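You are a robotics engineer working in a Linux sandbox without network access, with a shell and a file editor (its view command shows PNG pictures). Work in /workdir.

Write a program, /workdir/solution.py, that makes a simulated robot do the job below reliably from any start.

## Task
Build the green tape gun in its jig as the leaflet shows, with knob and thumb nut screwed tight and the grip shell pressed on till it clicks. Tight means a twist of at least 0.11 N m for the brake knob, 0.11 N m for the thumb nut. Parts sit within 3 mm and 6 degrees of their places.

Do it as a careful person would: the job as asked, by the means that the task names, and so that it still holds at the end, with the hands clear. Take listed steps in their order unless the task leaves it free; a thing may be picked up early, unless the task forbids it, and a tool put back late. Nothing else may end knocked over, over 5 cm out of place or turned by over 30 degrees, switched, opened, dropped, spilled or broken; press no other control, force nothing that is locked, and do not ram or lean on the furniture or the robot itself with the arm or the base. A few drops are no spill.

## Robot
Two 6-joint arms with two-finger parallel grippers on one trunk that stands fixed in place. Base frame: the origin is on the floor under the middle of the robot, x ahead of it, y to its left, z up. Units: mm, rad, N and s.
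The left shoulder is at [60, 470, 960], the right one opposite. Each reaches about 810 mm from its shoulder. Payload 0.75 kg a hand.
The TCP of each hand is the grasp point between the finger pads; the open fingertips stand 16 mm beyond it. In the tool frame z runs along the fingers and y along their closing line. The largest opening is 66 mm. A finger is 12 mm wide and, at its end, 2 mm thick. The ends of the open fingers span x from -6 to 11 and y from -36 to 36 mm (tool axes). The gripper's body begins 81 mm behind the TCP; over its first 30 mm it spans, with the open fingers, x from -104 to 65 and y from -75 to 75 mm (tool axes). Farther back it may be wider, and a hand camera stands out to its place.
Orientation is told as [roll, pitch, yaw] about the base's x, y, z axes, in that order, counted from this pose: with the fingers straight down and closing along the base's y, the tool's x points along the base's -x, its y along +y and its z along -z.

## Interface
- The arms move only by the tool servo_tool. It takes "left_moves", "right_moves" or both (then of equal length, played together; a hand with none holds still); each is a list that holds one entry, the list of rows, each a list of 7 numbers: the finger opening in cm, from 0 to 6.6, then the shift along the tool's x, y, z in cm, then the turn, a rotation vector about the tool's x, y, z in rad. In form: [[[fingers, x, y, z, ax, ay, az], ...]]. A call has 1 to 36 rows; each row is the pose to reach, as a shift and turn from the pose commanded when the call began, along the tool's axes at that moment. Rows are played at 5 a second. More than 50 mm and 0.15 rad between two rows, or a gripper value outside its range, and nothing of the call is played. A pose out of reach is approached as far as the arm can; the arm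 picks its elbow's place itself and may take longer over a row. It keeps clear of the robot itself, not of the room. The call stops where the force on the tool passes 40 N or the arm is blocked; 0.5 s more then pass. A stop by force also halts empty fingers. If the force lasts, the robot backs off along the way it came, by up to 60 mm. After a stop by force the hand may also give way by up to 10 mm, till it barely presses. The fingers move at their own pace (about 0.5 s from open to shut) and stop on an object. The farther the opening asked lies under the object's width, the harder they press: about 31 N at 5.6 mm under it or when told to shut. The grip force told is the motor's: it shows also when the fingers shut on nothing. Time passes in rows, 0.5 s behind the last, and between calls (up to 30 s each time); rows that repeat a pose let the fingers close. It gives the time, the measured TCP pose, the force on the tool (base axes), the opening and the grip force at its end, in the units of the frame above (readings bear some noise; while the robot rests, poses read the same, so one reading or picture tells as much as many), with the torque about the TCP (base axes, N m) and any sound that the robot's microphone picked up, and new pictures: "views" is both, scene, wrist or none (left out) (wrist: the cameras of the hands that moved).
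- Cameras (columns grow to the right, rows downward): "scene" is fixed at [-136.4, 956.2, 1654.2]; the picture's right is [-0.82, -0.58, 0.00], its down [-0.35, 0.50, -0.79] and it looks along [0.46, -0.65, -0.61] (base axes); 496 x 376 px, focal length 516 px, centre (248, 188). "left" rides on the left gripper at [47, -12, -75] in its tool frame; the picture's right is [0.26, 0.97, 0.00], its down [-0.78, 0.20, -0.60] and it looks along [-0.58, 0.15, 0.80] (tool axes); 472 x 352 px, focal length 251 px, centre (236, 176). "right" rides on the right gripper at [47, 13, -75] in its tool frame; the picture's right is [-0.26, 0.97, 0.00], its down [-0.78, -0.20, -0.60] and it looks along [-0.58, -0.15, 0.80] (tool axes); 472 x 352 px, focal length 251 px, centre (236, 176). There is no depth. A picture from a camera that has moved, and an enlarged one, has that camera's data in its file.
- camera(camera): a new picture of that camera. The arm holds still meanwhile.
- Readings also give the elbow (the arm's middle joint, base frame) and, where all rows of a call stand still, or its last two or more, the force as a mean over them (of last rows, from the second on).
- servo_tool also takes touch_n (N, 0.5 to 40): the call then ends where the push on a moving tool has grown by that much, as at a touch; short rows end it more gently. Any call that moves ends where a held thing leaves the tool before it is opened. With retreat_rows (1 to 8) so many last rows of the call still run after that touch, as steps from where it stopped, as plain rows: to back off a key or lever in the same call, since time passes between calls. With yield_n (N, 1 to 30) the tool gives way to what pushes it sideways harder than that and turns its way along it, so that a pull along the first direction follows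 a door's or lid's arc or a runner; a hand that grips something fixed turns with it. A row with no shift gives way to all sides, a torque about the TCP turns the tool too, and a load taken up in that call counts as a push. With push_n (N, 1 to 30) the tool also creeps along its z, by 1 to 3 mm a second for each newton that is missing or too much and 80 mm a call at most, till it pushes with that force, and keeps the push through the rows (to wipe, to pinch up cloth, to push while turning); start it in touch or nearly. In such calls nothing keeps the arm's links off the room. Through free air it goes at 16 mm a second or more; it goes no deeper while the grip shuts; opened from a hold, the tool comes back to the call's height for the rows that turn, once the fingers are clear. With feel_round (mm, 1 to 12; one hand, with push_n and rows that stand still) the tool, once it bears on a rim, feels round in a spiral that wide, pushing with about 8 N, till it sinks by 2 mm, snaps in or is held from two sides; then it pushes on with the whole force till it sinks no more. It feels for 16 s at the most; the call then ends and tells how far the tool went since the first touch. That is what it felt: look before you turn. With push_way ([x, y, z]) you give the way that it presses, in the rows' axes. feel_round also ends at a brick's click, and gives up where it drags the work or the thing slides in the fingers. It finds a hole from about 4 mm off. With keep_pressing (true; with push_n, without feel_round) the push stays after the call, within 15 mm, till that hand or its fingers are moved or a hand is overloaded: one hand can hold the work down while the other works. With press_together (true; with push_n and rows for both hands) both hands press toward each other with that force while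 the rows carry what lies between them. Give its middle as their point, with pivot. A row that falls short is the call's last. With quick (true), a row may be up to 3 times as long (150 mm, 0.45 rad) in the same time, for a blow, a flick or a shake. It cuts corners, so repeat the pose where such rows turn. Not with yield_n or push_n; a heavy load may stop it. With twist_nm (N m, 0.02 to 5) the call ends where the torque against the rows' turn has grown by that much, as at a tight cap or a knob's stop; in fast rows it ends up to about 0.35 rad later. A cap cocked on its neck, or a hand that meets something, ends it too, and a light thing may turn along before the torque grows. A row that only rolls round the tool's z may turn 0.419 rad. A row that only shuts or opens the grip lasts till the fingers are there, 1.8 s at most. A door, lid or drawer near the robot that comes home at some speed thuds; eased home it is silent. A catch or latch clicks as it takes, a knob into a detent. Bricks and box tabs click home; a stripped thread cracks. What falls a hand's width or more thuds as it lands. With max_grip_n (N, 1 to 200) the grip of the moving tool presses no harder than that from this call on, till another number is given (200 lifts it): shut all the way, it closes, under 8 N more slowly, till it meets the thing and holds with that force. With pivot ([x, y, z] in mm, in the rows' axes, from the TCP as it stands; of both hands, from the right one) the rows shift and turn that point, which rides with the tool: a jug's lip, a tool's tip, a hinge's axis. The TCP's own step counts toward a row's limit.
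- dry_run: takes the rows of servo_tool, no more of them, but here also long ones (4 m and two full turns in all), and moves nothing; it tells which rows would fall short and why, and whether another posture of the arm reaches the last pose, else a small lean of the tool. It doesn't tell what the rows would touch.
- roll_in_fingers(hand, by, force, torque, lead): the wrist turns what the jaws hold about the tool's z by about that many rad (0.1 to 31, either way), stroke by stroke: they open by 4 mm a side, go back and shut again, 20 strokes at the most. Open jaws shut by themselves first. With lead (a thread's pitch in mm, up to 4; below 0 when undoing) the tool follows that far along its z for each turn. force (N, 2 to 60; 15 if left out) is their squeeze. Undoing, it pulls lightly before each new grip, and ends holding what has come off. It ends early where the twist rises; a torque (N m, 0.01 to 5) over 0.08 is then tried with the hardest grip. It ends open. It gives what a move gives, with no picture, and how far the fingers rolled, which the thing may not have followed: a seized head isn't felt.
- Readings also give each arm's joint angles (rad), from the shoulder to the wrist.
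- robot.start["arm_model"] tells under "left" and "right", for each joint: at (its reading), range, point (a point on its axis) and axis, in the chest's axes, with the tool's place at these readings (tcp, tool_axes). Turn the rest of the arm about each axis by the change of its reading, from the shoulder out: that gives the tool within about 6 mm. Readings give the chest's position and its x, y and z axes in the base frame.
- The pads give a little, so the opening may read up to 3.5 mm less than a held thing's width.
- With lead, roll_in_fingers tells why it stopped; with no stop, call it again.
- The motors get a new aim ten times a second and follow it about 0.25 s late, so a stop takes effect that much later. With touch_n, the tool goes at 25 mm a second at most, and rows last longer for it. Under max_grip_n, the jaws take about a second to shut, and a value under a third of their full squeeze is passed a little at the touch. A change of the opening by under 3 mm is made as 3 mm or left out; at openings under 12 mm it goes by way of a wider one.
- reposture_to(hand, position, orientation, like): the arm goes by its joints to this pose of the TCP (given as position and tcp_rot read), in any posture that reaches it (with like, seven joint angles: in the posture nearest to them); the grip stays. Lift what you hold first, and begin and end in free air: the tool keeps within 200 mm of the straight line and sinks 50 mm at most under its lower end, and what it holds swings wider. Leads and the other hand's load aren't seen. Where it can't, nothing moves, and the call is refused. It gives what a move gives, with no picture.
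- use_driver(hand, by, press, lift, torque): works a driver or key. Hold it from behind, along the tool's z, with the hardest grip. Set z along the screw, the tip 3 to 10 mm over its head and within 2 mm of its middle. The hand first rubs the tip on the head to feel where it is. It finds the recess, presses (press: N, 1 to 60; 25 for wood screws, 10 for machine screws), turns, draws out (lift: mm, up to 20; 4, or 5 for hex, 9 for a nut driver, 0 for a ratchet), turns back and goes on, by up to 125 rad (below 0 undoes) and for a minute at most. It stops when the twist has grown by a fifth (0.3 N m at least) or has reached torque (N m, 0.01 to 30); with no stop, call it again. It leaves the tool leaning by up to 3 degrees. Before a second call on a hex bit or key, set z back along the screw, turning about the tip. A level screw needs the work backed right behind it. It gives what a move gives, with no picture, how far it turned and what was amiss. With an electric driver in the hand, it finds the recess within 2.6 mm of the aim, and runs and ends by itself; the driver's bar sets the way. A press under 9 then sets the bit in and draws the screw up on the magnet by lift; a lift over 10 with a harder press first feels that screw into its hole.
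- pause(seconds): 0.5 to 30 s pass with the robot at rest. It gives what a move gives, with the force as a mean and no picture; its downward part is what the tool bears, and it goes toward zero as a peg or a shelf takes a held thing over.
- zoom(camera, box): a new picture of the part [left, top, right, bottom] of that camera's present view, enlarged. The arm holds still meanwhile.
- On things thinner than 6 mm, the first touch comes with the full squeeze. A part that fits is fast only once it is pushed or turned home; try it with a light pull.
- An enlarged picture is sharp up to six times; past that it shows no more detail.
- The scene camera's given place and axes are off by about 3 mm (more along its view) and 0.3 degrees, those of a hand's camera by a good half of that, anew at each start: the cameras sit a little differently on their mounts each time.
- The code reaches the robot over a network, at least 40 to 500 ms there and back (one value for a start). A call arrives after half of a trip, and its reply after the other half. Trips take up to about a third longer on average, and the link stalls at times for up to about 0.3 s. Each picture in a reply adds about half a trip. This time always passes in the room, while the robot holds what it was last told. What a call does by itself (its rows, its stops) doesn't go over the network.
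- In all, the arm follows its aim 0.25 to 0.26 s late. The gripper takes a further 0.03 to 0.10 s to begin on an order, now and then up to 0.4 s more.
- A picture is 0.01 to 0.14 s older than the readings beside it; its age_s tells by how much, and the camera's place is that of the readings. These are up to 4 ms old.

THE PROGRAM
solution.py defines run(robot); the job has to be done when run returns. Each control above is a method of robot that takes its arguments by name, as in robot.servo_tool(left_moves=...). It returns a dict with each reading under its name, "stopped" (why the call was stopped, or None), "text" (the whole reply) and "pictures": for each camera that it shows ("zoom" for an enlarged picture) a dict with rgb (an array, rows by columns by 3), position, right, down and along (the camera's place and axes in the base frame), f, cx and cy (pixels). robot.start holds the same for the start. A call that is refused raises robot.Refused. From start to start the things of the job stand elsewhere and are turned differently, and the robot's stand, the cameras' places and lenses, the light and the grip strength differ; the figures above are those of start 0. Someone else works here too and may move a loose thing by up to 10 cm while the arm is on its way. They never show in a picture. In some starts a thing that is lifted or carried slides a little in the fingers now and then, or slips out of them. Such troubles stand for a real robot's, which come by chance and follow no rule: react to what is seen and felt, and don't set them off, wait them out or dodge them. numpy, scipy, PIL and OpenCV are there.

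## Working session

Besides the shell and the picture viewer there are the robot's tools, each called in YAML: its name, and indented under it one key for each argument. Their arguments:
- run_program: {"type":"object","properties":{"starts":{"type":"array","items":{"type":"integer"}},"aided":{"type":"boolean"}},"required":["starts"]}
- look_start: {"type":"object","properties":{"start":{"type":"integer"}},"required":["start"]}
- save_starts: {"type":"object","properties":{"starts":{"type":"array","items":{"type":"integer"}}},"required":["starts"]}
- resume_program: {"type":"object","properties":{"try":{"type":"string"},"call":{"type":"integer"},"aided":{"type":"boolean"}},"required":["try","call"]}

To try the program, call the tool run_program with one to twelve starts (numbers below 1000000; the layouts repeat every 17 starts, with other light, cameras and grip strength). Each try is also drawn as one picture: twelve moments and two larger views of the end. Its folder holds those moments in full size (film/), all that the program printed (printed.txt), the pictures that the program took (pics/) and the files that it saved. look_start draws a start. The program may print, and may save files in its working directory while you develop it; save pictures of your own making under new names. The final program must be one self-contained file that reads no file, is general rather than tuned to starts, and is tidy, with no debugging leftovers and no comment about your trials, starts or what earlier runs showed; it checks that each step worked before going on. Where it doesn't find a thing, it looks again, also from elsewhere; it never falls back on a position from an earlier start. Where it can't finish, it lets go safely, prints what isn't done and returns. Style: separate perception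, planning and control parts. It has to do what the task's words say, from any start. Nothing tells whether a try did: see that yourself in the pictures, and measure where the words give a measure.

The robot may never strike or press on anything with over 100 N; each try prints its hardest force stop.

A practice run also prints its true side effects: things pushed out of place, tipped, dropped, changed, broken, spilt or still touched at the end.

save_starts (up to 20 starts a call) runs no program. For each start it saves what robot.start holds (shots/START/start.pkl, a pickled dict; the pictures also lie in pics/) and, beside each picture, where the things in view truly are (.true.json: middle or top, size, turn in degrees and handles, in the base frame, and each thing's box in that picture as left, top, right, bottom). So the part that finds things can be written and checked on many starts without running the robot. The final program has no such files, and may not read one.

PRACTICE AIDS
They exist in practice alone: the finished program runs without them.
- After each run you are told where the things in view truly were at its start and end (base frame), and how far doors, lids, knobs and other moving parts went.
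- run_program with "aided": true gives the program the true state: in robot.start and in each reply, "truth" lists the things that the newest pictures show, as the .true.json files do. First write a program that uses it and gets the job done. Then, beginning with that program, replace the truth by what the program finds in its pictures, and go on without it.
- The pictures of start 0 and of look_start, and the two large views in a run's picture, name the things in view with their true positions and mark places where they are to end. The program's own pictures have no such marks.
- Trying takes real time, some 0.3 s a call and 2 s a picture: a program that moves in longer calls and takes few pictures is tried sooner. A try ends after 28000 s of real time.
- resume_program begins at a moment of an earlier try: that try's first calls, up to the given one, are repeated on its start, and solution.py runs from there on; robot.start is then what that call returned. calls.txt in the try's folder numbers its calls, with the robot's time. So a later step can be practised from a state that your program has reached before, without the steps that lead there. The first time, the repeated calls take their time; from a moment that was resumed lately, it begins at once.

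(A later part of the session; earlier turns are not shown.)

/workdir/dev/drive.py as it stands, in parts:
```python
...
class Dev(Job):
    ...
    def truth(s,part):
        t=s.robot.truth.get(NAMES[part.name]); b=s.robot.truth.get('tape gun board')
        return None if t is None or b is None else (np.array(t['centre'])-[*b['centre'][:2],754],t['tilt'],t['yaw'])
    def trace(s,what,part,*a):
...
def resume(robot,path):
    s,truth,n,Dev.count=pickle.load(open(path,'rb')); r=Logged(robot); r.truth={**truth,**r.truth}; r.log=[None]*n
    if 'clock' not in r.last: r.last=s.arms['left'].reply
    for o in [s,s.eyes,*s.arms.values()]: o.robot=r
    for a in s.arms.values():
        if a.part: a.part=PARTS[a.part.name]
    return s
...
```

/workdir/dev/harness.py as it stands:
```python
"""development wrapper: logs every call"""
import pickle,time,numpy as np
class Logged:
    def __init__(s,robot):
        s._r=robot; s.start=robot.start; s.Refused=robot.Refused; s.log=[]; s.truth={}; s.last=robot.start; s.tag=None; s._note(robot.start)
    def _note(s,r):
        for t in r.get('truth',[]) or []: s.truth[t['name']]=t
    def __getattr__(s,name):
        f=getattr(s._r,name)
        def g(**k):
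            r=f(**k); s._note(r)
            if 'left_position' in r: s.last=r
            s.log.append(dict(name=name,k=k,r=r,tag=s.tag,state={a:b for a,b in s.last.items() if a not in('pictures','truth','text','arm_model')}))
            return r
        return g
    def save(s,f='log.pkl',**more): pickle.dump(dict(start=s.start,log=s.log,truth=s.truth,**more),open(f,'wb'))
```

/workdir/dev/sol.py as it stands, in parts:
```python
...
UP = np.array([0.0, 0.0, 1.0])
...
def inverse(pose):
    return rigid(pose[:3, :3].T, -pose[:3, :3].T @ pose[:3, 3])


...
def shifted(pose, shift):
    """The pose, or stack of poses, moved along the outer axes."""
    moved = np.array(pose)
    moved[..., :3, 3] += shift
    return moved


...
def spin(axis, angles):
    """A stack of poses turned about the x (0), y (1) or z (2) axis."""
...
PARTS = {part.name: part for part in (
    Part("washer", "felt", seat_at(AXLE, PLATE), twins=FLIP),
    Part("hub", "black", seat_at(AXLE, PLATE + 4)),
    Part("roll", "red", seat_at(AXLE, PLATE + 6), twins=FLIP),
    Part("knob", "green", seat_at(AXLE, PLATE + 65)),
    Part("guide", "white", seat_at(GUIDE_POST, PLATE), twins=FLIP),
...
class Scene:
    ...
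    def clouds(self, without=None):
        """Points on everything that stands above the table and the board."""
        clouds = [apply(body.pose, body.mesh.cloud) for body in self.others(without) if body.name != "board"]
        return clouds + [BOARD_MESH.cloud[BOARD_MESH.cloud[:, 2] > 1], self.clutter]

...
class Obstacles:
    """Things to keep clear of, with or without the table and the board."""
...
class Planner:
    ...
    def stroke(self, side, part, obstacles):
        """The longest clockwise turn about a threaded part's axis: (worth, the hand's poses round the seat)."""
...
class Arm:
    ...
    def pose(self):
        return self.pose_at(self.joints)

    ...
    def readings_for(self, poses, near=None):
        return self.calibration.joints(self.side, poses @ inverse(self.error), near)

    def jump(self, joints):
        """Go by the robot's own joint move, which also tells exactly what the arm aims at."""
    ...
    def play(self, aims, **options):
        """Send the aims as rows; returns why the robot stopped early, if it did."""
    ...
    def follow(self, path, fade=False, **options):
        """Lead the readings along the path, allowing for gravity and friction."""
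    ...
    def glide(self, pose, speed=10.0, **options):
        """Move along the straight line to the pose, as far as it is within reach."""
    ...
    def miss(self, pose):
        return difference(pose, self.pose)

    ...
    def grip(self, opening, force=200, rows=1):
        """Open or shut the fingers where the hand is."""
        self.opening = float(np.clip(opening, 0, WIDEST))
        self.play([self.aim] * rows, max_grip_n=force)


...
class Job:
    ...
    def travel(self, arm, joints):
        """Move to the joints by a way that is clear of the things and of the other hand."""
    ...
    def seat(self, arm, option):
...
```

resume_program:
  try: "012_start2"
  call: 138
  aided: true

```text
start 2: the program ran to its end; ended at 349 s after 27 calls; force stops 0; side effects: none; picture: runs/014_start2/film.png
truly, at the start (base frame, mm): felt washer middle [430.0, 175.0, 765.0], turned -90.0 degrees; tape hub middle [337.0, 214.0, 778.0], turned 95.0 degrees; red tape roll middle [587.0, 321.0, 778.0], turned 81.0 degrees; rubber roller middle [487.0, -164.0, 780.0], turned -117.0 degrees; guide roller middle [442.0, -192.0, 780.0], turned -17.0 degrees; tape wiper middle [533.0, -386.0, 745.0], turned -5.0 degrees; cheek plate middle [530.0, -255.0, 765.0], turned -90.0 degrees; brake knob middle [590.0, 225.0, 762.0], turned -121.0 degrees; thumb nut middle [399.0, 14.0, 760.0], turned 11.0 degrees; grip shell middle [600.0, -255.0, 761.0], turned -90.0 degrees; tape gun board middle [505.0, 0.0, 757.0], turned -90.0 degrees; tape gun frame middle [514.0, -11.0, 793.0], turned -90.0 degrees
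truly, at the end (base frame, mm): tape hub middle [551.0, 76.0, 791.0], turned -146.0 degrees; red tape roll middle [551.0, 76.0, 788.0], turned 79.0 degrees; rubber roller middle [487.0, -164.0, 780.0], turned -117.0 degrees; guide roller middle [442.0, -192.0, 780.0], turned -17.0 degrees; tape wiper middle [533.0, -386.0, 745.0], turned -5.0 degrees; cheek plate middle [530.0, -255.0, 765.0], turned -90.0 degrees; brake knob middle [551.0, 76.0, 836.0], turned -132.0 degrees; thumb nut middle [399.0, 14.0, 760.0], turned 11.0 degrees; grip shell middle [600.0, -255.0, 761.0], turned -90.0 degrees; tape gun frame middle [514.0, -10.0, 793.0], turned -90.0 degrees; tape gun board middle [505.0, 0.0, 757.0], turned -90.0 degrees; tape gun leaflet middle [768.0, -9.0, 873.0], turned -87.0 degrees; orange gun brake knob middle [721.0, -464.0, 823.0], turned to 0.0 degrees (shut 0.0, open 180.0)
truly, parts that move: orange gun brake knob turns from 0 (shut) to 180 (open) degrees: 0 at the start, 0 to 0 on the way, 0 at the end
q [   0.4  -10.5   17.9   93.9 -684.6  274.9] F [ 0.3 -1.8  0.9] w 41.9 
[142 296s] hold  [ 0.6  0.5 -0.3  0.3  0.1  0.1] dq [   0.4  -11.7   21.9   81.  -827.6  346.6] F [ 1.2 -0.9  0.2] w 41.9 
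[143 300s] pause  [0.7 0.5 0.6 0.2 0.1 0.2] dq [   0.6  -10.1   21.7   60.7 -833.8  294.4] F [ 1.1 -0.8 -0.1] w 41.9 
[144 303s] shut air  [ 1.1 -0.7  6.1 -0.4 -0.1  0.2] dq [   1.2   -2.1   24.8 -234.8 -874.6  399.1] F [-0.2  0.5 -0.7] w 21.8 
[145 306s] open air  [ 1.1 -0.7  5.9 -0.4 -0.1  0.2] dq [   1.2   -2.2   24.3 -232.1 -844.8  384. ] F [-0.3  0.7 -0.8] w 41.8 
[147 309s] glide  [ 1.3  1.4  3.1  0.  -0.3  0.5] dq [   1.6    0.8    7.1  266.2 -396.8 -240.1] F [ 3.9 -3.8  0.8] w 41.8 
[148 311s] hold  [ 1.6  1.1  4.7 -0.2 -0.4  0.5] dq [   1.9    2.9    8.1  208.1 -381.4 -237. ] F [ 3.3 -3.5  1.1] w 41.8 
[149 313s] hold  [ 1.7  1.   5.  -0.2 -0.4  0.5] dq [   1.9    1.7   11.5  198.2 -494.8 -180.4] F [ 3.3 -3.1  0.5] w 41.8 
[150 317s] pause  [ 1.9  0.7  5.2 -0.3 -0.5  0.4] dq [   2.     2.    11.5  168.3 -398.4 -162.2] F [ 1.8 -2.4  0. ] w 41.8 
[151 320s] shut air  [ 1.   0.6  0.3 -0.  -0.1 -0.3] dq [  2.    3.6  -6.4   4.6 375.1 219.7] F [-6.1  5.6 -0.7] w 20.8 
[152 322s] open air  [ 1.7  0.1  8.7 -0.4 -0.5  0.3] dq [   1.5    7.7   12.    90.  -510.6   77.1] F [ 4.7 -5.1  0.5] w 41.8 
[154 326s] glide  [ 2.2 -0.1  2.8 -0.3 -0.5 -0.1] dq [  1.8   3.5   0.6 192.1 329.3 -15.2] F [-2.2  3.1  0.8] w 41.8 
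[155 328s] hold  [ 2.2 -0.1  3.1 -0.3 -0.5 -0.1] dq [  1.8   3.8   1.1 187.8 290.6   4.6] F [-2.5  3.3  2.3] w 41.8 
[156 330s] near  [ 1.3 -0.5  3.3 -0.2 -0.2 -0.1] dq [  1.1   2.2   6.2 -41.8 -44.6 260. ] F [-0.8  1.3  1.8] w 32.9 
[157 332s] shut  [ 0.9  0.8  3.6 -0.2  0.1  0. ] dq [   3.2    3.9    5.4 -295.9 -344.8  389.9] F [ 3.9 -4.3  4.9] w 29.3 
[158 335s] open  [ 2.3  1.   4.5 -0.2 -0.3  0. ] dq [  3.4   5.    3.9  74.5 -70.1 211.2] F [-2.4  1.8  0.6] w 42.3 
[160 338s] glide  [ 1.6  0.7  0.7 -0.1 -0.1  0. ] dq [  2.5  -1.6   5.   32.7  -5.8 136.2] F [-0.3  1.   1. ] w 42.3 
[161 340s] hold  [ 1.6  0.7  1.1 -0.1 -0.2  0.1] dq [ 2.6  0.5  2.2 25.1 94.9 22.8] F [-0.5  1.2  1.5] w 42.3 
[162 343s] near  [ 1.5  1.1  2.7 -0.1 -0.1  0.1] dq [   2.7    1.6    5.3   22.3 -230.9  137.1] F [-1.9  1.3  1.2] w 33.7 
[163 345s] shut  [ 1.4  1.2  2.8 -0.1 -0.1  0.3] dq [   2.6    1.4    6.    32.3 -311.    40.6] F [-2.7  2.7  0.8] w 29.3 
[164 347s] open  [ 1.4  1.1  3.1 -0.2 -0.1  0.2] dq [   3.2    2.     6.4 -104.7 -316.2  124.6] F [-2.5  3.3  0.1] w 42.3
```

```bash
cd /workdir && cat > solution.py <<'EOF'
import sys; sys.path.insert(0,'/workdir/dev')
from drive import *
def run(robot):
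    job=resume(robot,'/workdir/runs/012_start2/cp_placed.pkl'); n='knob'; part=PARTS[n]; arm=job.arms['left']
    w,P=job.planner.stroke(arm.side,part,Obstacles(job.scene.clouds(n))); rise=6.2
    print('joints',arm.readings_for(P[[0,len(P)//2,-1]]).round(2).tolist())
    arm.opening=42; job.travel(arm,arm.readings_for(shifted(P[0],UP*(rise+45))))
    last=[arm.joints,arm.pose,0]
    def st(t):
        c=arm.reply['clock']
        print(f'{t:12s}',f'{c-last[2]:.1f}s','dq',np.round(1000*(arm.joints-last[0])).astype(int),'dp',arm.pose[:3,3]-last[1][:3,3],'w',arm.width,arm.reply['stopped'] or ''); last[:]=[arm.joints,arm.pose,c]
    for Q in (shifted(P[0],UP*(rise+25)),shifted(P[len(P)//2],[-60,40,60])):
      arm.glide(Q); st('glide')
      for rows,opt in ((1,{}),(1,dict(max_grip_n=10)),(6,dict(max_grip_n=200))):
        for k in range(4):
            arm.opening=20 if k%2==0 else 42
            arm.play([arm.aim]*rows,**opt); st(f'{rows} {opt.get("max_grip_n")}')
      for k in range(4):
        arm.play([arm.aim]*6); st('hold')
EOF
```

```text
(no output)
```

resume_program:
  try: "012_start2"
  call: 138

```text
start 2: the program ran to its end; ended at 358 s after 35 calls; force stops 0; side effects: none; picture: runs/015_start2/film.png
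truly, at the start (base frame, mm): felt washer middle [430.0, 175.0, 765.0], turned -90.0 degrees; tape hub middle [337.0, 214.0, 778.0], turned 95.0 degrees; red tape roll middle [587.0, 321.0, 778.0], turned 81.0 degrees; rubber roller middle [487.0, -164.0, 780.0], turned -117.0 degrees; guide roller middle [442.0, -192.0, 780.0], turned -17.0 degrees; tape wiper middle [533.0, -386.0, 745.0], turned -5.0 degrees; cheek plate middle [530.0, -255.0, 765.0], turned -90.0 degrees; brake knob middle [590.0, 225.0, 762.0], turned -121.0 degrees; thumb nut middle [399.0, 14.0, 760.0], turned 11.0 degrees; grip shell middle [600.0, -255.0, 761.0], turned -90.0 degrees; tape gun board middle [505.0, 0.0, 757.0], turned -90.0 degrees; tape gun frame middle [514.0, -11.0, 793.0], turned -90.0 degrees
truly, at the end (base frame, mm): tape hub middle [551.0, 76.0, 791.0], turned -146.0 degrees; red tape roll middle [551.0, 76.0, 788.0], turned 78.0 degrees; rubber roller middle [487.0, -164.0, 780.0], turned -117.0 degrees; guide roller middle [442.0, -192.0, 780.0], turned -17.0 degrees; tape wiper middle [533.0, -386.0, 745.0], turned -5.0 degrees; cheek plate middle [530.0, -255.0, 765.0], turned -90.0 degrees; brake knob middle [551.0, 76.0, 836.0], turned -132.0 degrees; thumb nut middle [399.0, 14.0, 760.0], turned 11.0 degrees; grip shell middle [600.0, -255.0, 761.0], turned -90.0 degrees; tape gun frame middle [514.0, -11.0, 793.0], turned -90.0 degrees; tape gun board middle [505.0, 0.0, 757.0], turned -90.0 degrees; tape gun leaflet middle [768.0, -9.0, 873.0], turned -87.0 degrees; orange gun brake knob middle [721.0, -464.0, 823.0], turned to 0.0 degrees (shut 0.0, open 180.0)
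truly, parts that move: orange gun brake knob turns from 0 (shut) to 180 (open) degrees: 0 at the start, 0 to 0 on the way, 0 at the end
joints [[0.81, 1.08, 0.6, -0.47, 1.33, 1.37], [0.65, 0.77, 1.2, 0.08, 0.66, -0.04], [0.5, 1.16, 0.44, 0.56, 1.43, -1.35]]
glide        293.1s dq [  0  -3  96  -8 -76  40] dp [ -0.9   1.2 -27.3] w 41.9 
1 None       1.2s dq [0 0 0 0 0 0] dp [0. 0. 0.] w 19.9 
1 None       1.2s dq [ 0 -1  1  0  0  0] dp [-0.1 -0.   0. ] w 41.9 
1 None       1.3s dq [  1   2 -11  -1   8   1] dp [ 0.1 -0.5  2.5] w 19.9 
1 None       1.2s dq [ 0 -1  2  0 -2  1] dp [ 0.1 -0.2  0. ] w 41.9 
1 10         2.1s dq [ 0  3  1 -1  0 -6] dp [-0.1  0.5 -1.9] w 20.9 
1 10         1.2s dq [ 0 -1  1  0 -1  0] dp [-0.1 -0.   0. ] w 41.9 
1 10         2.2s dq [ 0 -1  1  0 -1  0] dp [-0.1 -0.   0. ] w 21.8 
1 10         1.3s dq [ 0  1 -1  0  0  0] dp [-0.  -0.1 -0.1] w 41.8 
6 200        2.2s dq [ 0 -1  1  0  0  0] dp [-0.1 -0.   0. ] w 19.8 
6 200        2.2s dq [ 0  1 -1  0  1  0] dp [-0.  -0.1 -0. ] w 41.8 
6 200        2.3s dq [ 0 -1  1  0  0  0] dp [-0.1 -0.   0. ] w 19.8 
6 200        2.2s dq [ 0  1 -3  0  2 -1] dp [ 0.1 -0.1  0.3] w 41.8 
hold         2.0s dq [ 0  0 -1  0  0  0] dp [ 0.1 -0.1  0.2] w 41.8 
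hold         2.0s dq [ 0  1 -3  0  1 -1] dp [0.2 0.  0.1] w 41.8 
hold         2.0s dq [0 0 0 0 0 0] dp [-0.   0.   0.1] w 41.8 
hold         2.1s dq [ 0 -1  3  0 -2  1] dp [-0.1  0.1 -0.2] w 41.8 
glide        6.4s dq [ -150  -604  1007   525  -780 -1355] dp [-58.   42.6  33. ] w 41.8 
1 None       1.3s dq [-1 -1  0  4  0 -5] dp [-0.2  0.   0.2] w 19.8 
1 None       1.2s dq [ 0 -1  1  0  0  0] dp [-0.1  0.1  0.1] w 41.8 
1 None       1.2s dq [ 0 -1  0  0  0  0] dp [-0.1  0.1  0.2] w 19.8 
1 None       1.2s dq [ 0 -2  2 -4  0  5] dp [-0.1  0.5  0.2] w 41.8 
1 10         2.3s dq [ 0 -1  1  0  0  0] dp [-0.2  0.2  0.2] w 20.8 
1 10         1.2s dq [ 0 -1  1  1 -1 -2] dp [-0.  -0.   0.2] w 41.8 
1 10         2.2s dq [ 0  0 -2  0  2  1] dp [ 0.1 -0.2  0.6] w 20.9 
1 10         1.2s dq [0 0 0 0 0 0] dp [0.  0.1 0.2] w 41.9 
6 200        2.3s dq [0 0 0 0 1 0] dp [0.  0.  0.3] w 19.9 
6 200        2.3s dq [ 0 -1  2  0 -2 -1] dp [0.1 0.2 0.4] w 41.9 
6 200        2.2s dq [-1 -1  0  3  1 -3] dp [0.  0.1 0.3] w 19.9 
6 200        2.6s dq [ 1 -1  2  0 -3  1] dp [-0.2 -0.2  0.3] w 41.9 
hold         2.0s dq [0 0 0 0 0 0] dp [0.  0.1 0.2] w 41.9 
hold         2.1s dq [0 0 0 0 1 0] dp [0.  0.  0.2] w 41.9 
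hold         2.0s dq [ 0  0 -1  0  0  0] dp [ 0.2  0.  -0. ] w 41.9 
hold         2.0s dq [-1 -1  2  3 -3 -4] dp [-0.   0.   0.2] w 41.9
```

```bash
cd /workdir && head -22 runs/015_start2/printed.txt | cut -c1-200
```

```text
joints [[0.81, 1.08, 0.6, -0.47, 1.33, 1.37], [0.65, 0.77, 1.2, 0.08, 0.66, -0.04], [0.5, 1.16, 0.44, 0.56, 1.43, -1.35]]
glide        293.1s dq [  0  -3  96  -8 -76  40] dp [ -0.9   1.2 -27.3] w 41.9 
1 None       1.2s dq [0 0 0 0 0 0] dp [0. 0. 0.] w 19.9 
1 None       1.2s dq [ 0 -1  1  0  0  0] dp [-0.1 -0.   0. ] w 41.9 
1 None       1.3s dq [  1   2 -11  -1   8   1] dp [ 0.1 -0.5  2.5] w 19.9 
1 None       1.2s dq [ 0 -1  2  0 -2  1] dp [ 0.1 -0.2  0. ] w 41.9 
1 10         2.1s dq [ 0  3  1 -1  0 -6] dp [-0.1  0.5 -1.9] w 20.9 
1 10         1.2s dq [ 0 -1  1  0 -1  0] dp [-0.1 -0.   0. ] w 41.9 
1 10         2.2s dq [ 0 -1  1  0 -1  0] dp [-0.1 -0.   0. ] w 21.8 
1 10         1.3s dq [ 0  1 -1  0  0  0] dp [-0.  -0.1 -0.1] w 41.8 
6 200        2.2s dq [ 0 -1  1  0  0  0] dp [-0.1 -0.   0. ] w 19.8 
6 200        2.2s dq [ 0  1 -1  0  1  0] dp [-0.  -0.1 -0. ] w 41.8 
6 200        2.3s dq [ 0 -1  1  0  0  0] dp [-0.1 -0.   0. ] w 19.8 
6 200        2.2s dq [ 0  1 -3  0  2 -1] dp [ 0.1 -0.1  0.3] w 41.8 
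hold         2.0s dq [ 0  0 -1  0  0  0] dp [ 0.1 -0.1  0.2] w 41.8 
hold         2.0s dq [ 0  1 -3  0  1 -1] dp [0.2 0.  0.1] w 41.8 
hold         2.0s dq [0 0 0 0 0 0] dp [-0.   0.   0.1] w 41.8 
hold         2.1s dq [ 0 -1  3  0 -2  1] dp [-0.1  0.1 -0.2] w 41.8 
glide        6.4s dq [ -150  -604  1007   525  -780 -1355] dp [-58.   42.6  33. ] w 41.8 
1 None       1.3s dq [-1 -1  0  4  0 -5] dp [-0.2  0.   0.2] w 19.8 
1 None       1.2s dq [ 0 -1  1  0  0  0] dp [-0.1  0.1  0.1] w 41.8 
1 None       1.2s dq [ 0 -1  0  0  0  0] dp [-0.1  0.1  0.2] w 19.8 
```

```bash
cd /workdir && cat > solution.py <<'EOF'
import sys; sys.path.insert(0,'/workdir/dev')
from drive import *
def run(robot):
    job=resume(robot,'/workdir/runs/013_start2/cp_screwed.pkl'); n='knob'; part=PARTS[n]; arm=job.arms['left']
    w,P=job.planner.stroke(arm.side,part,Obstacles(job.scene.clouds(n)))
    m=len(P)//2; Q=P[m-6:m+7]
    def st(t,T): job.trace(t,None,arm.miss(T),'F',arm.force,'T',arm.torque.round(2).tolist(),'w',arm.width,arm.reply['left_finger_force'],arm.reply['stopped'] or '',[l for l in arm.reply['text'].split('\n') if not l.startswith(('left','right','chest','clock'))],job.truth(part))
    for force,twist in ((0,0.05),(10,0.08),(15,0.12),(200,0.12),(200,0.2),(200,0.3),(200,.5)):
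        arm.opening=42
        job.travel(arm,arm.readings_for(shifted(Q[0],UP*20))); arm.glide(Q[0],6)
        if force: arm.grip(0,force,1)
        arm.play([arm.aim]*2,views='wrist'); st(f'shut {force}',Q[0])
        dz=-arm.miss(Q[0])[2]
        R=np.array([part.seat@spin(2,np.radians(-a))@inverse(part.seat)@Q[0] for a in np.arange(0,50,2.)])
        path=arm.readings_for(shifted(R,UP*(min(dz,0)-1)))
        arm.follow(path[1:],twist_nm=twist,views='wrist'); st(f'twist {twist}',R[-1])
        arm.opening=42; arm.play([arm.aim]*2,views='wrist'); st('open',R[-1])
        arm.jump(arm.readings_for(shifted(Q[0],UP*30)))
EOF
```

```text
(no output)
```

resume_program:
  try: "013_start2"
  call: 287
  aided: true

```text
start 2: the program ran to its end; ended at 809 s after 48 calls; force stops 0; side effects: none; picture: runs/016_start2/film.png
truly, at the start (base frame, mm): felt washer middle [430.0, 175.0, 765.0], turned -90.0 degrees; tape hub middle [337.0, 214.0, 778.0], turned 95.0 degrees; red tape roll middle [587.0, 321.0, 778.0], turned 81.0 degrees; rubber roller middle [487.0, -164.0, 780.0], turned -117.0 degrees; guide roller middle [442.0, -192.0, 780.0], turned -17.0 degrees; tape wiper middle [533.0, -386.0, 745.0], turned -5.0 degrees; cheek plate middle [530.0, -255.0, 765.0], turned -90.0 degrees; brake knob middle [590.0, 225.0, 762.0], turned -121.0 degrees; thumb nut middle [399.0, 14.0, 760.0], turned 11.0 degrees; grip shell middle [600.0, -255.0, 761.0], turned -90.0 degrees; tape gun board middle [505.0, 0.0, 757.0], turned -90.0 degrees; tape gun frame middle [514.0, -11.0, 793.0], turned -90.0 degrees
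truly, at the end (base frame, mm): tape hub middle [551.0, 75.0, 791.0], turned -147.0 degrees; red tape roll middle [551.0, 75.0, 788.0], turned 79.0 degrees; rubber roller middle [487.0, -164.0, 780.0], turned -117.0 degrees; guide roller middle [442.0, -192.0, 780.0], turned -17.0 degrees; tape wiper middle [533.0, -386.0, 745.0], turned -5.0 degrees; cheek plate middle [530.0, -255.0, 765.0], turned -90.0 degrees; brake knob middle [551.0, 75.0, 830.0], turned -133.0 degrees; thumb nut middle [399.0, 14.0, 760.0], turned 11.0 degrees; grip shell middle [600.0, -255.0, 761.0], turned -90.0 degrees; tape gun frame middle [513.0, -11.0, 793.0], turned -91.0 degrees; tape gun board middle [505.0, 0.0, 757.0], turned -90.0 degrees; tape gun leaflet middle [768.0, -9.0, 873.0], turned -87.0 degrees; orange gun brake knob middle [721.0, -464.0, 823.0], turned to 0.0 degrees (shut 0.0, open 180.0)
truly, parts that move: orange gun brake knob turns from 0 (shut) to 180 (open) degrees: 0 at the start, 0 to 0 on the way, 0 at the end
0.03] w 28.7 32.0  [] (array([45., 76., 76.]), 0, -132.0)
[312 773s] twist 0.12  [  1.4   1.3   0.5   0.3  -0.3 -47.7] F [-1.   2.3 -4.3] T [-0.18, -0.14, -0.12] w 28.6 31.5 stopped in row 3 (left hand): the torque grew by the amount asked; the commanded pose is n ['stopped in row 3 (left hand): the torque grew by the amount asked; the commanded pose is now the measured one'] (array([45., 76., 77.]), 0, -132.0)
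[313 775s] open  [  1.1   0.8   0.5  -0.   -0.1 -47.8] F [-1.7  0.4 -0.2] T [-0.03, -0.03, 0.0] w 41.6 0.0  [] (array([45., 76., 76.]), 0, -132.0)
[318 782s] shut 200  [ 0.3 -0.1  0.7 -0.   0.2  0.1] F [ 0.  -0.7  6.5] T [0.02, 0.21, 0.01] w 28.5 31.9  [] (array([45., 76., 76.]), 0, -132.0)
[319 784s] twist 0.2  [  1.9   1.2   0.7   0.4  -0.5 -46.6] F [-2.3  1.6 -2.5] T [-0.08, -0.2, 0.04] w 28.5 32.1 stopped in row 3 (left hand): the torque grew by the amount asked; the commanded pose is n ['stopped in row 3 (left hand): the torque grew by the amount asked; the commanded pose is now the measured one'] (array([45., 76., 77.]), 0, -132.0)
[320 785s] open  [  1.5   0.3  -0.6   0.2  -0.2 -47.2] F [-4.2  3.6  0.8] T [-0.08, -0.04, -0.04] w 41.5 0.1  [] (array([45., 76., 76.]), 0, -132.0)
[325 793s] shut 200  [ 0.4 -0.6  2.  -0.2  0.  -0.3] F [-1.8  1.9  1.6] T [-0.18, -0.12, -0.08] w 28.7 32.0  [] (array([45., 76., 76.]), 0, -132.0)
[326 794s] twist 0.3  [  1.    1.3   2.1   0.2  -0.2 -46.7] F [-1.7  2.3 -3.3] T [-0.19, -0.01, -0.2] w 28.5 32.2 stopped in row 3 (left hand): the torque grew by the amount asked; the commanded pose is n ['stopped in row 3 (left hand): the torque grew by the amount asked; the commanded pose is now the measured one'] (array([45., 76., 76.]), 0, -132.0)
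[327 796s] open  [  1.1   1.1   2.1   0.3  -0.3 -47.2] F [-2.6  2.2 -0.1] T [-0.09, -0.04, 0.0] w 41.5 0.1  [] (array([46., 76., 76.]), 0, -132.0)
[332 804s] shut 200  [-0.6 -0.5  0.6  0.  -0.1 -0.1] F [0.4 1.4 4.8] T [-0.16, 0.03, -0.07] w 28.7 31.8  [] (array([46., 76., 76.]), 0, -132.0)
[333 806s] twist 0.5  [  1.2   1.8   0.5   0.9  -0.6 -44. ] F [-1.8 -0.5  0. ] T [0.26, -0.04, 0.21] w 28.6 32.0 stopped in row 4 (left hand): the torque grew by the amount asked; the commanded pose is n ['stopped in row 4 (left hand): the torque grew by the amount asked; the commanded pose is now the measured one'] (array([46., 75., 76.]), 0, -133.0)
[334 807s] open  [  1.2   1.8   0.4   0.9  -0.6 -44. ] F [0.  0.7 1. ] T [0.06, 0.0, 0.02] w 41.6 0.0  [] (array([46., 75., 76.]), 0, -133.0)
```

```bash
cd /workdir && cat runs/016_start2/printed.txt | cut -c1-330
```

```text
[290 732s] shut 0  [ 0.1  0.3 -0.4  0.  -0.1 -0.1] F [-0.3 -0.2  1.8] T [-0.02, 0.08, 0.03] w 42.1 0.0  [] (array([46., 75., 76.]), 0, -133.0)
[291 738s] twist 0.05  [-0.5  0.2 -0.4 -0.2  0.1  0.1] F [-4.   2.6  0.2] T [0.04, 0.04, -0.04] w 42.1 0.0  [] (array([46., 75., 76.]), 0, -133.0)
[292 739s] open  [-0.5  0.4 -0.4 -0.2  0.1  0.3] F [-2.8  0.7  0.6] T [0.08, 0.05, -0.02] w 42.1 0.1  [] (array([46., 75., 76.]), 0, -133.0)
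[297 748s] shut 10  [ 2.1 -0.3  4.8 -0.3 -0.4  0.1] F [-2.2  1.2  5.2] T [0.09, 0.11, 0.06] w 29.2 9.2  [] (array([46., 75., 77.]), 0, -133.0)
[298 751s] twist 0.08  [  1.1   1.7   6.9   0.5  -0.4 -39.1] F [-0.9  1.9 -0.3] T [-0.06, -0.02, -0.04] w 29.3 8.8 stopped in row 6 (left hand): the torque grew by the amount asked; the commanded pose is n ['stopped in row 6 (left hand): the torque grew by the amount asked; the commanded pose is now the measured one'] (array([46
[299 753s] open  [  1.    1.5   6.8   0.6  -0.5 -39.6] F [-1.   2.1 -0.9] T [-0.05, -0.02, -0.02] w 42.3 0.0  [] (array([46., 75., 76.]), 0, -133.0)
[304 761s] shut 15  [ 1.5 -0.1  4.  -0.2 -0.4 -0. ] F [-2.2  1.3  3.2] T [0.06, 0.01, 0.04] w 28.9 15.7  [] (array([46., 75., 76.]), 0, -133.0)
[305 762s] twist 0.12  [  3.3   1.6   4.1  -0.1  -0.4 -47. ] F [-2.6  3.4  0. ] T [-0.15, -0.09, -0.11] w 28.8 14.5 stopped in row 3 (left hand): the torque grew by the amount asked; the commanded pose is n ['stopped in row 3 (left hand): the torque grew by the amount asked; the commanded pose is now the measured one'] (array([4
[306 764s] open  [  3.2   1.4   3.7  -0.1  -0.5 -47.4] F [-3.9  4.3  0. ] T [-0.09, -0.07, -0.02] w 41.8 0.1  [] (array([45., 75., 76.]), 0, -132.0)
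[311 772s] shut 200  [ 0.1 -0.2  0.8 -0.   0.1 -0.2] F [-2.2  2.   2.1] T [-0.07, -0.06, -0.03] w 28.7 32.0  [] (array([45., 76., 76.]), 0, -132.0)
[312 773s] twist 0.12  [  1.4   1.3   0.5   0.3  -0.3 -47.7] F [-1.   2.3 -4.3] T [-0.18, -0.14, -0.12] w 28.6 31.5 stopped in row 3 (left hand): the torque grew by the amount asked; the commanded pose is n ['stopped in row 3 (left hand): the torque grew by the amount asked; the commanded pose is now the measured one'] (array([4
[313 775s] open  [  1.1   0.8   0.5  -0.   -0.1 -47.8] F [-1.7  0.4 -0.2] T [-0.03, -0.03, 0.0] w 41.6 0.0  [] (array([45., 76., 76.]), 0, -132.0)
[318 782s] shut 200  [ 0.3 -0.1  0.7 -0.   0.2  0.1] F [ 0.  -0.7  6.5] T [0.02, 0.21, 0.01] w 28.5 31.9  [] (array([45., 76., 76.]), 0, -132.0)
[319 784s] twist 0.2  [  1.9   1.2   0.7   0.4  -0.5 -46.6] F [-2.3  1.6 -2.5] T [-0.08, -0.2, 0.04] w 28.5 32.1 stopped in row 3 (left hand): the torque grew by the amount asked; the commanded pose is n ['stopped in row 3 (left hand): the torque grew by the amount asked; the commanded pose is now the measured one'] (array([45.,
[320 785s] open  [  1.5   0.3  -0.6   0.2  -0.2 -47.2] F [-4.2  3.6  0.8] T [-0.08, -0.04, -0.04] w 41.5 0.1  [] (array([45., 76., 76.]), 0, -132.0)
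[325 793s] shut 200  [ 0.4 -0.6  2.  -0.2  0.  -0.3] F [-1.8  1.9  1.6] T [-0.18, -0.12, -0.08] w 28.7 32.0  [] (array([45., 76., 76.]), 0, -132.0)
[326 794s] twist 0.3  [  1.    1.3   2.1   0.2  -0.2 -46.7] F [-1.7  2.3 -3.3] T [-0.19, -0.01, -0.2] w 28.5 32.2 stopped in row 3 (left hand): the torque grew by the amount asked; the commanded pose is n ['stopped in row 3 (left hand): the torque grew by the amount asked; the commanded pose is now the measured one'] (array([45.
[327 796s] open  [  1.1   1.1   2.1   0.3  -0.3 -47.2] F [-2.6  2.2 -0.1] T [-0.09, -0.04, 0.0] w 41.5 0.1  [] (array([46., 76., 76.]), 0, -132.0)
[332 804s] shut 200  [-0.6 -0.5  0.6  0.  -0.1 -0.1] F [0.4 1.4 4.8] T [-0.16, 0.03, -0.07] w 28.7 31.8  [] (array([46., 76., 76.]), 0, -132.0)
[333 806s] twist 0.5  [  1.2   1.8   0.5   0.9  -0.6 -44. ] F [-1.8 -0.5  0. ] T [0.26, -0.04, 0.21] w 28.6 32.0 stopped in row 4 (left hand): the torque grew by the amount asked; the commanded pose is n ['stopped in row 4 (left hand): the torque grew by the amount asked; the commanded pose is now the measured one'] (array([46.,
[334 807s] open  [  1.2   1.8   0.4   0.9  -0.6 -44. ] F [0.  0.7 1. ] T [0.06, 0.0, 0.02] w 41.6 0.0  [] (array([46., 75., 76.]), 0, -133.0)
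```

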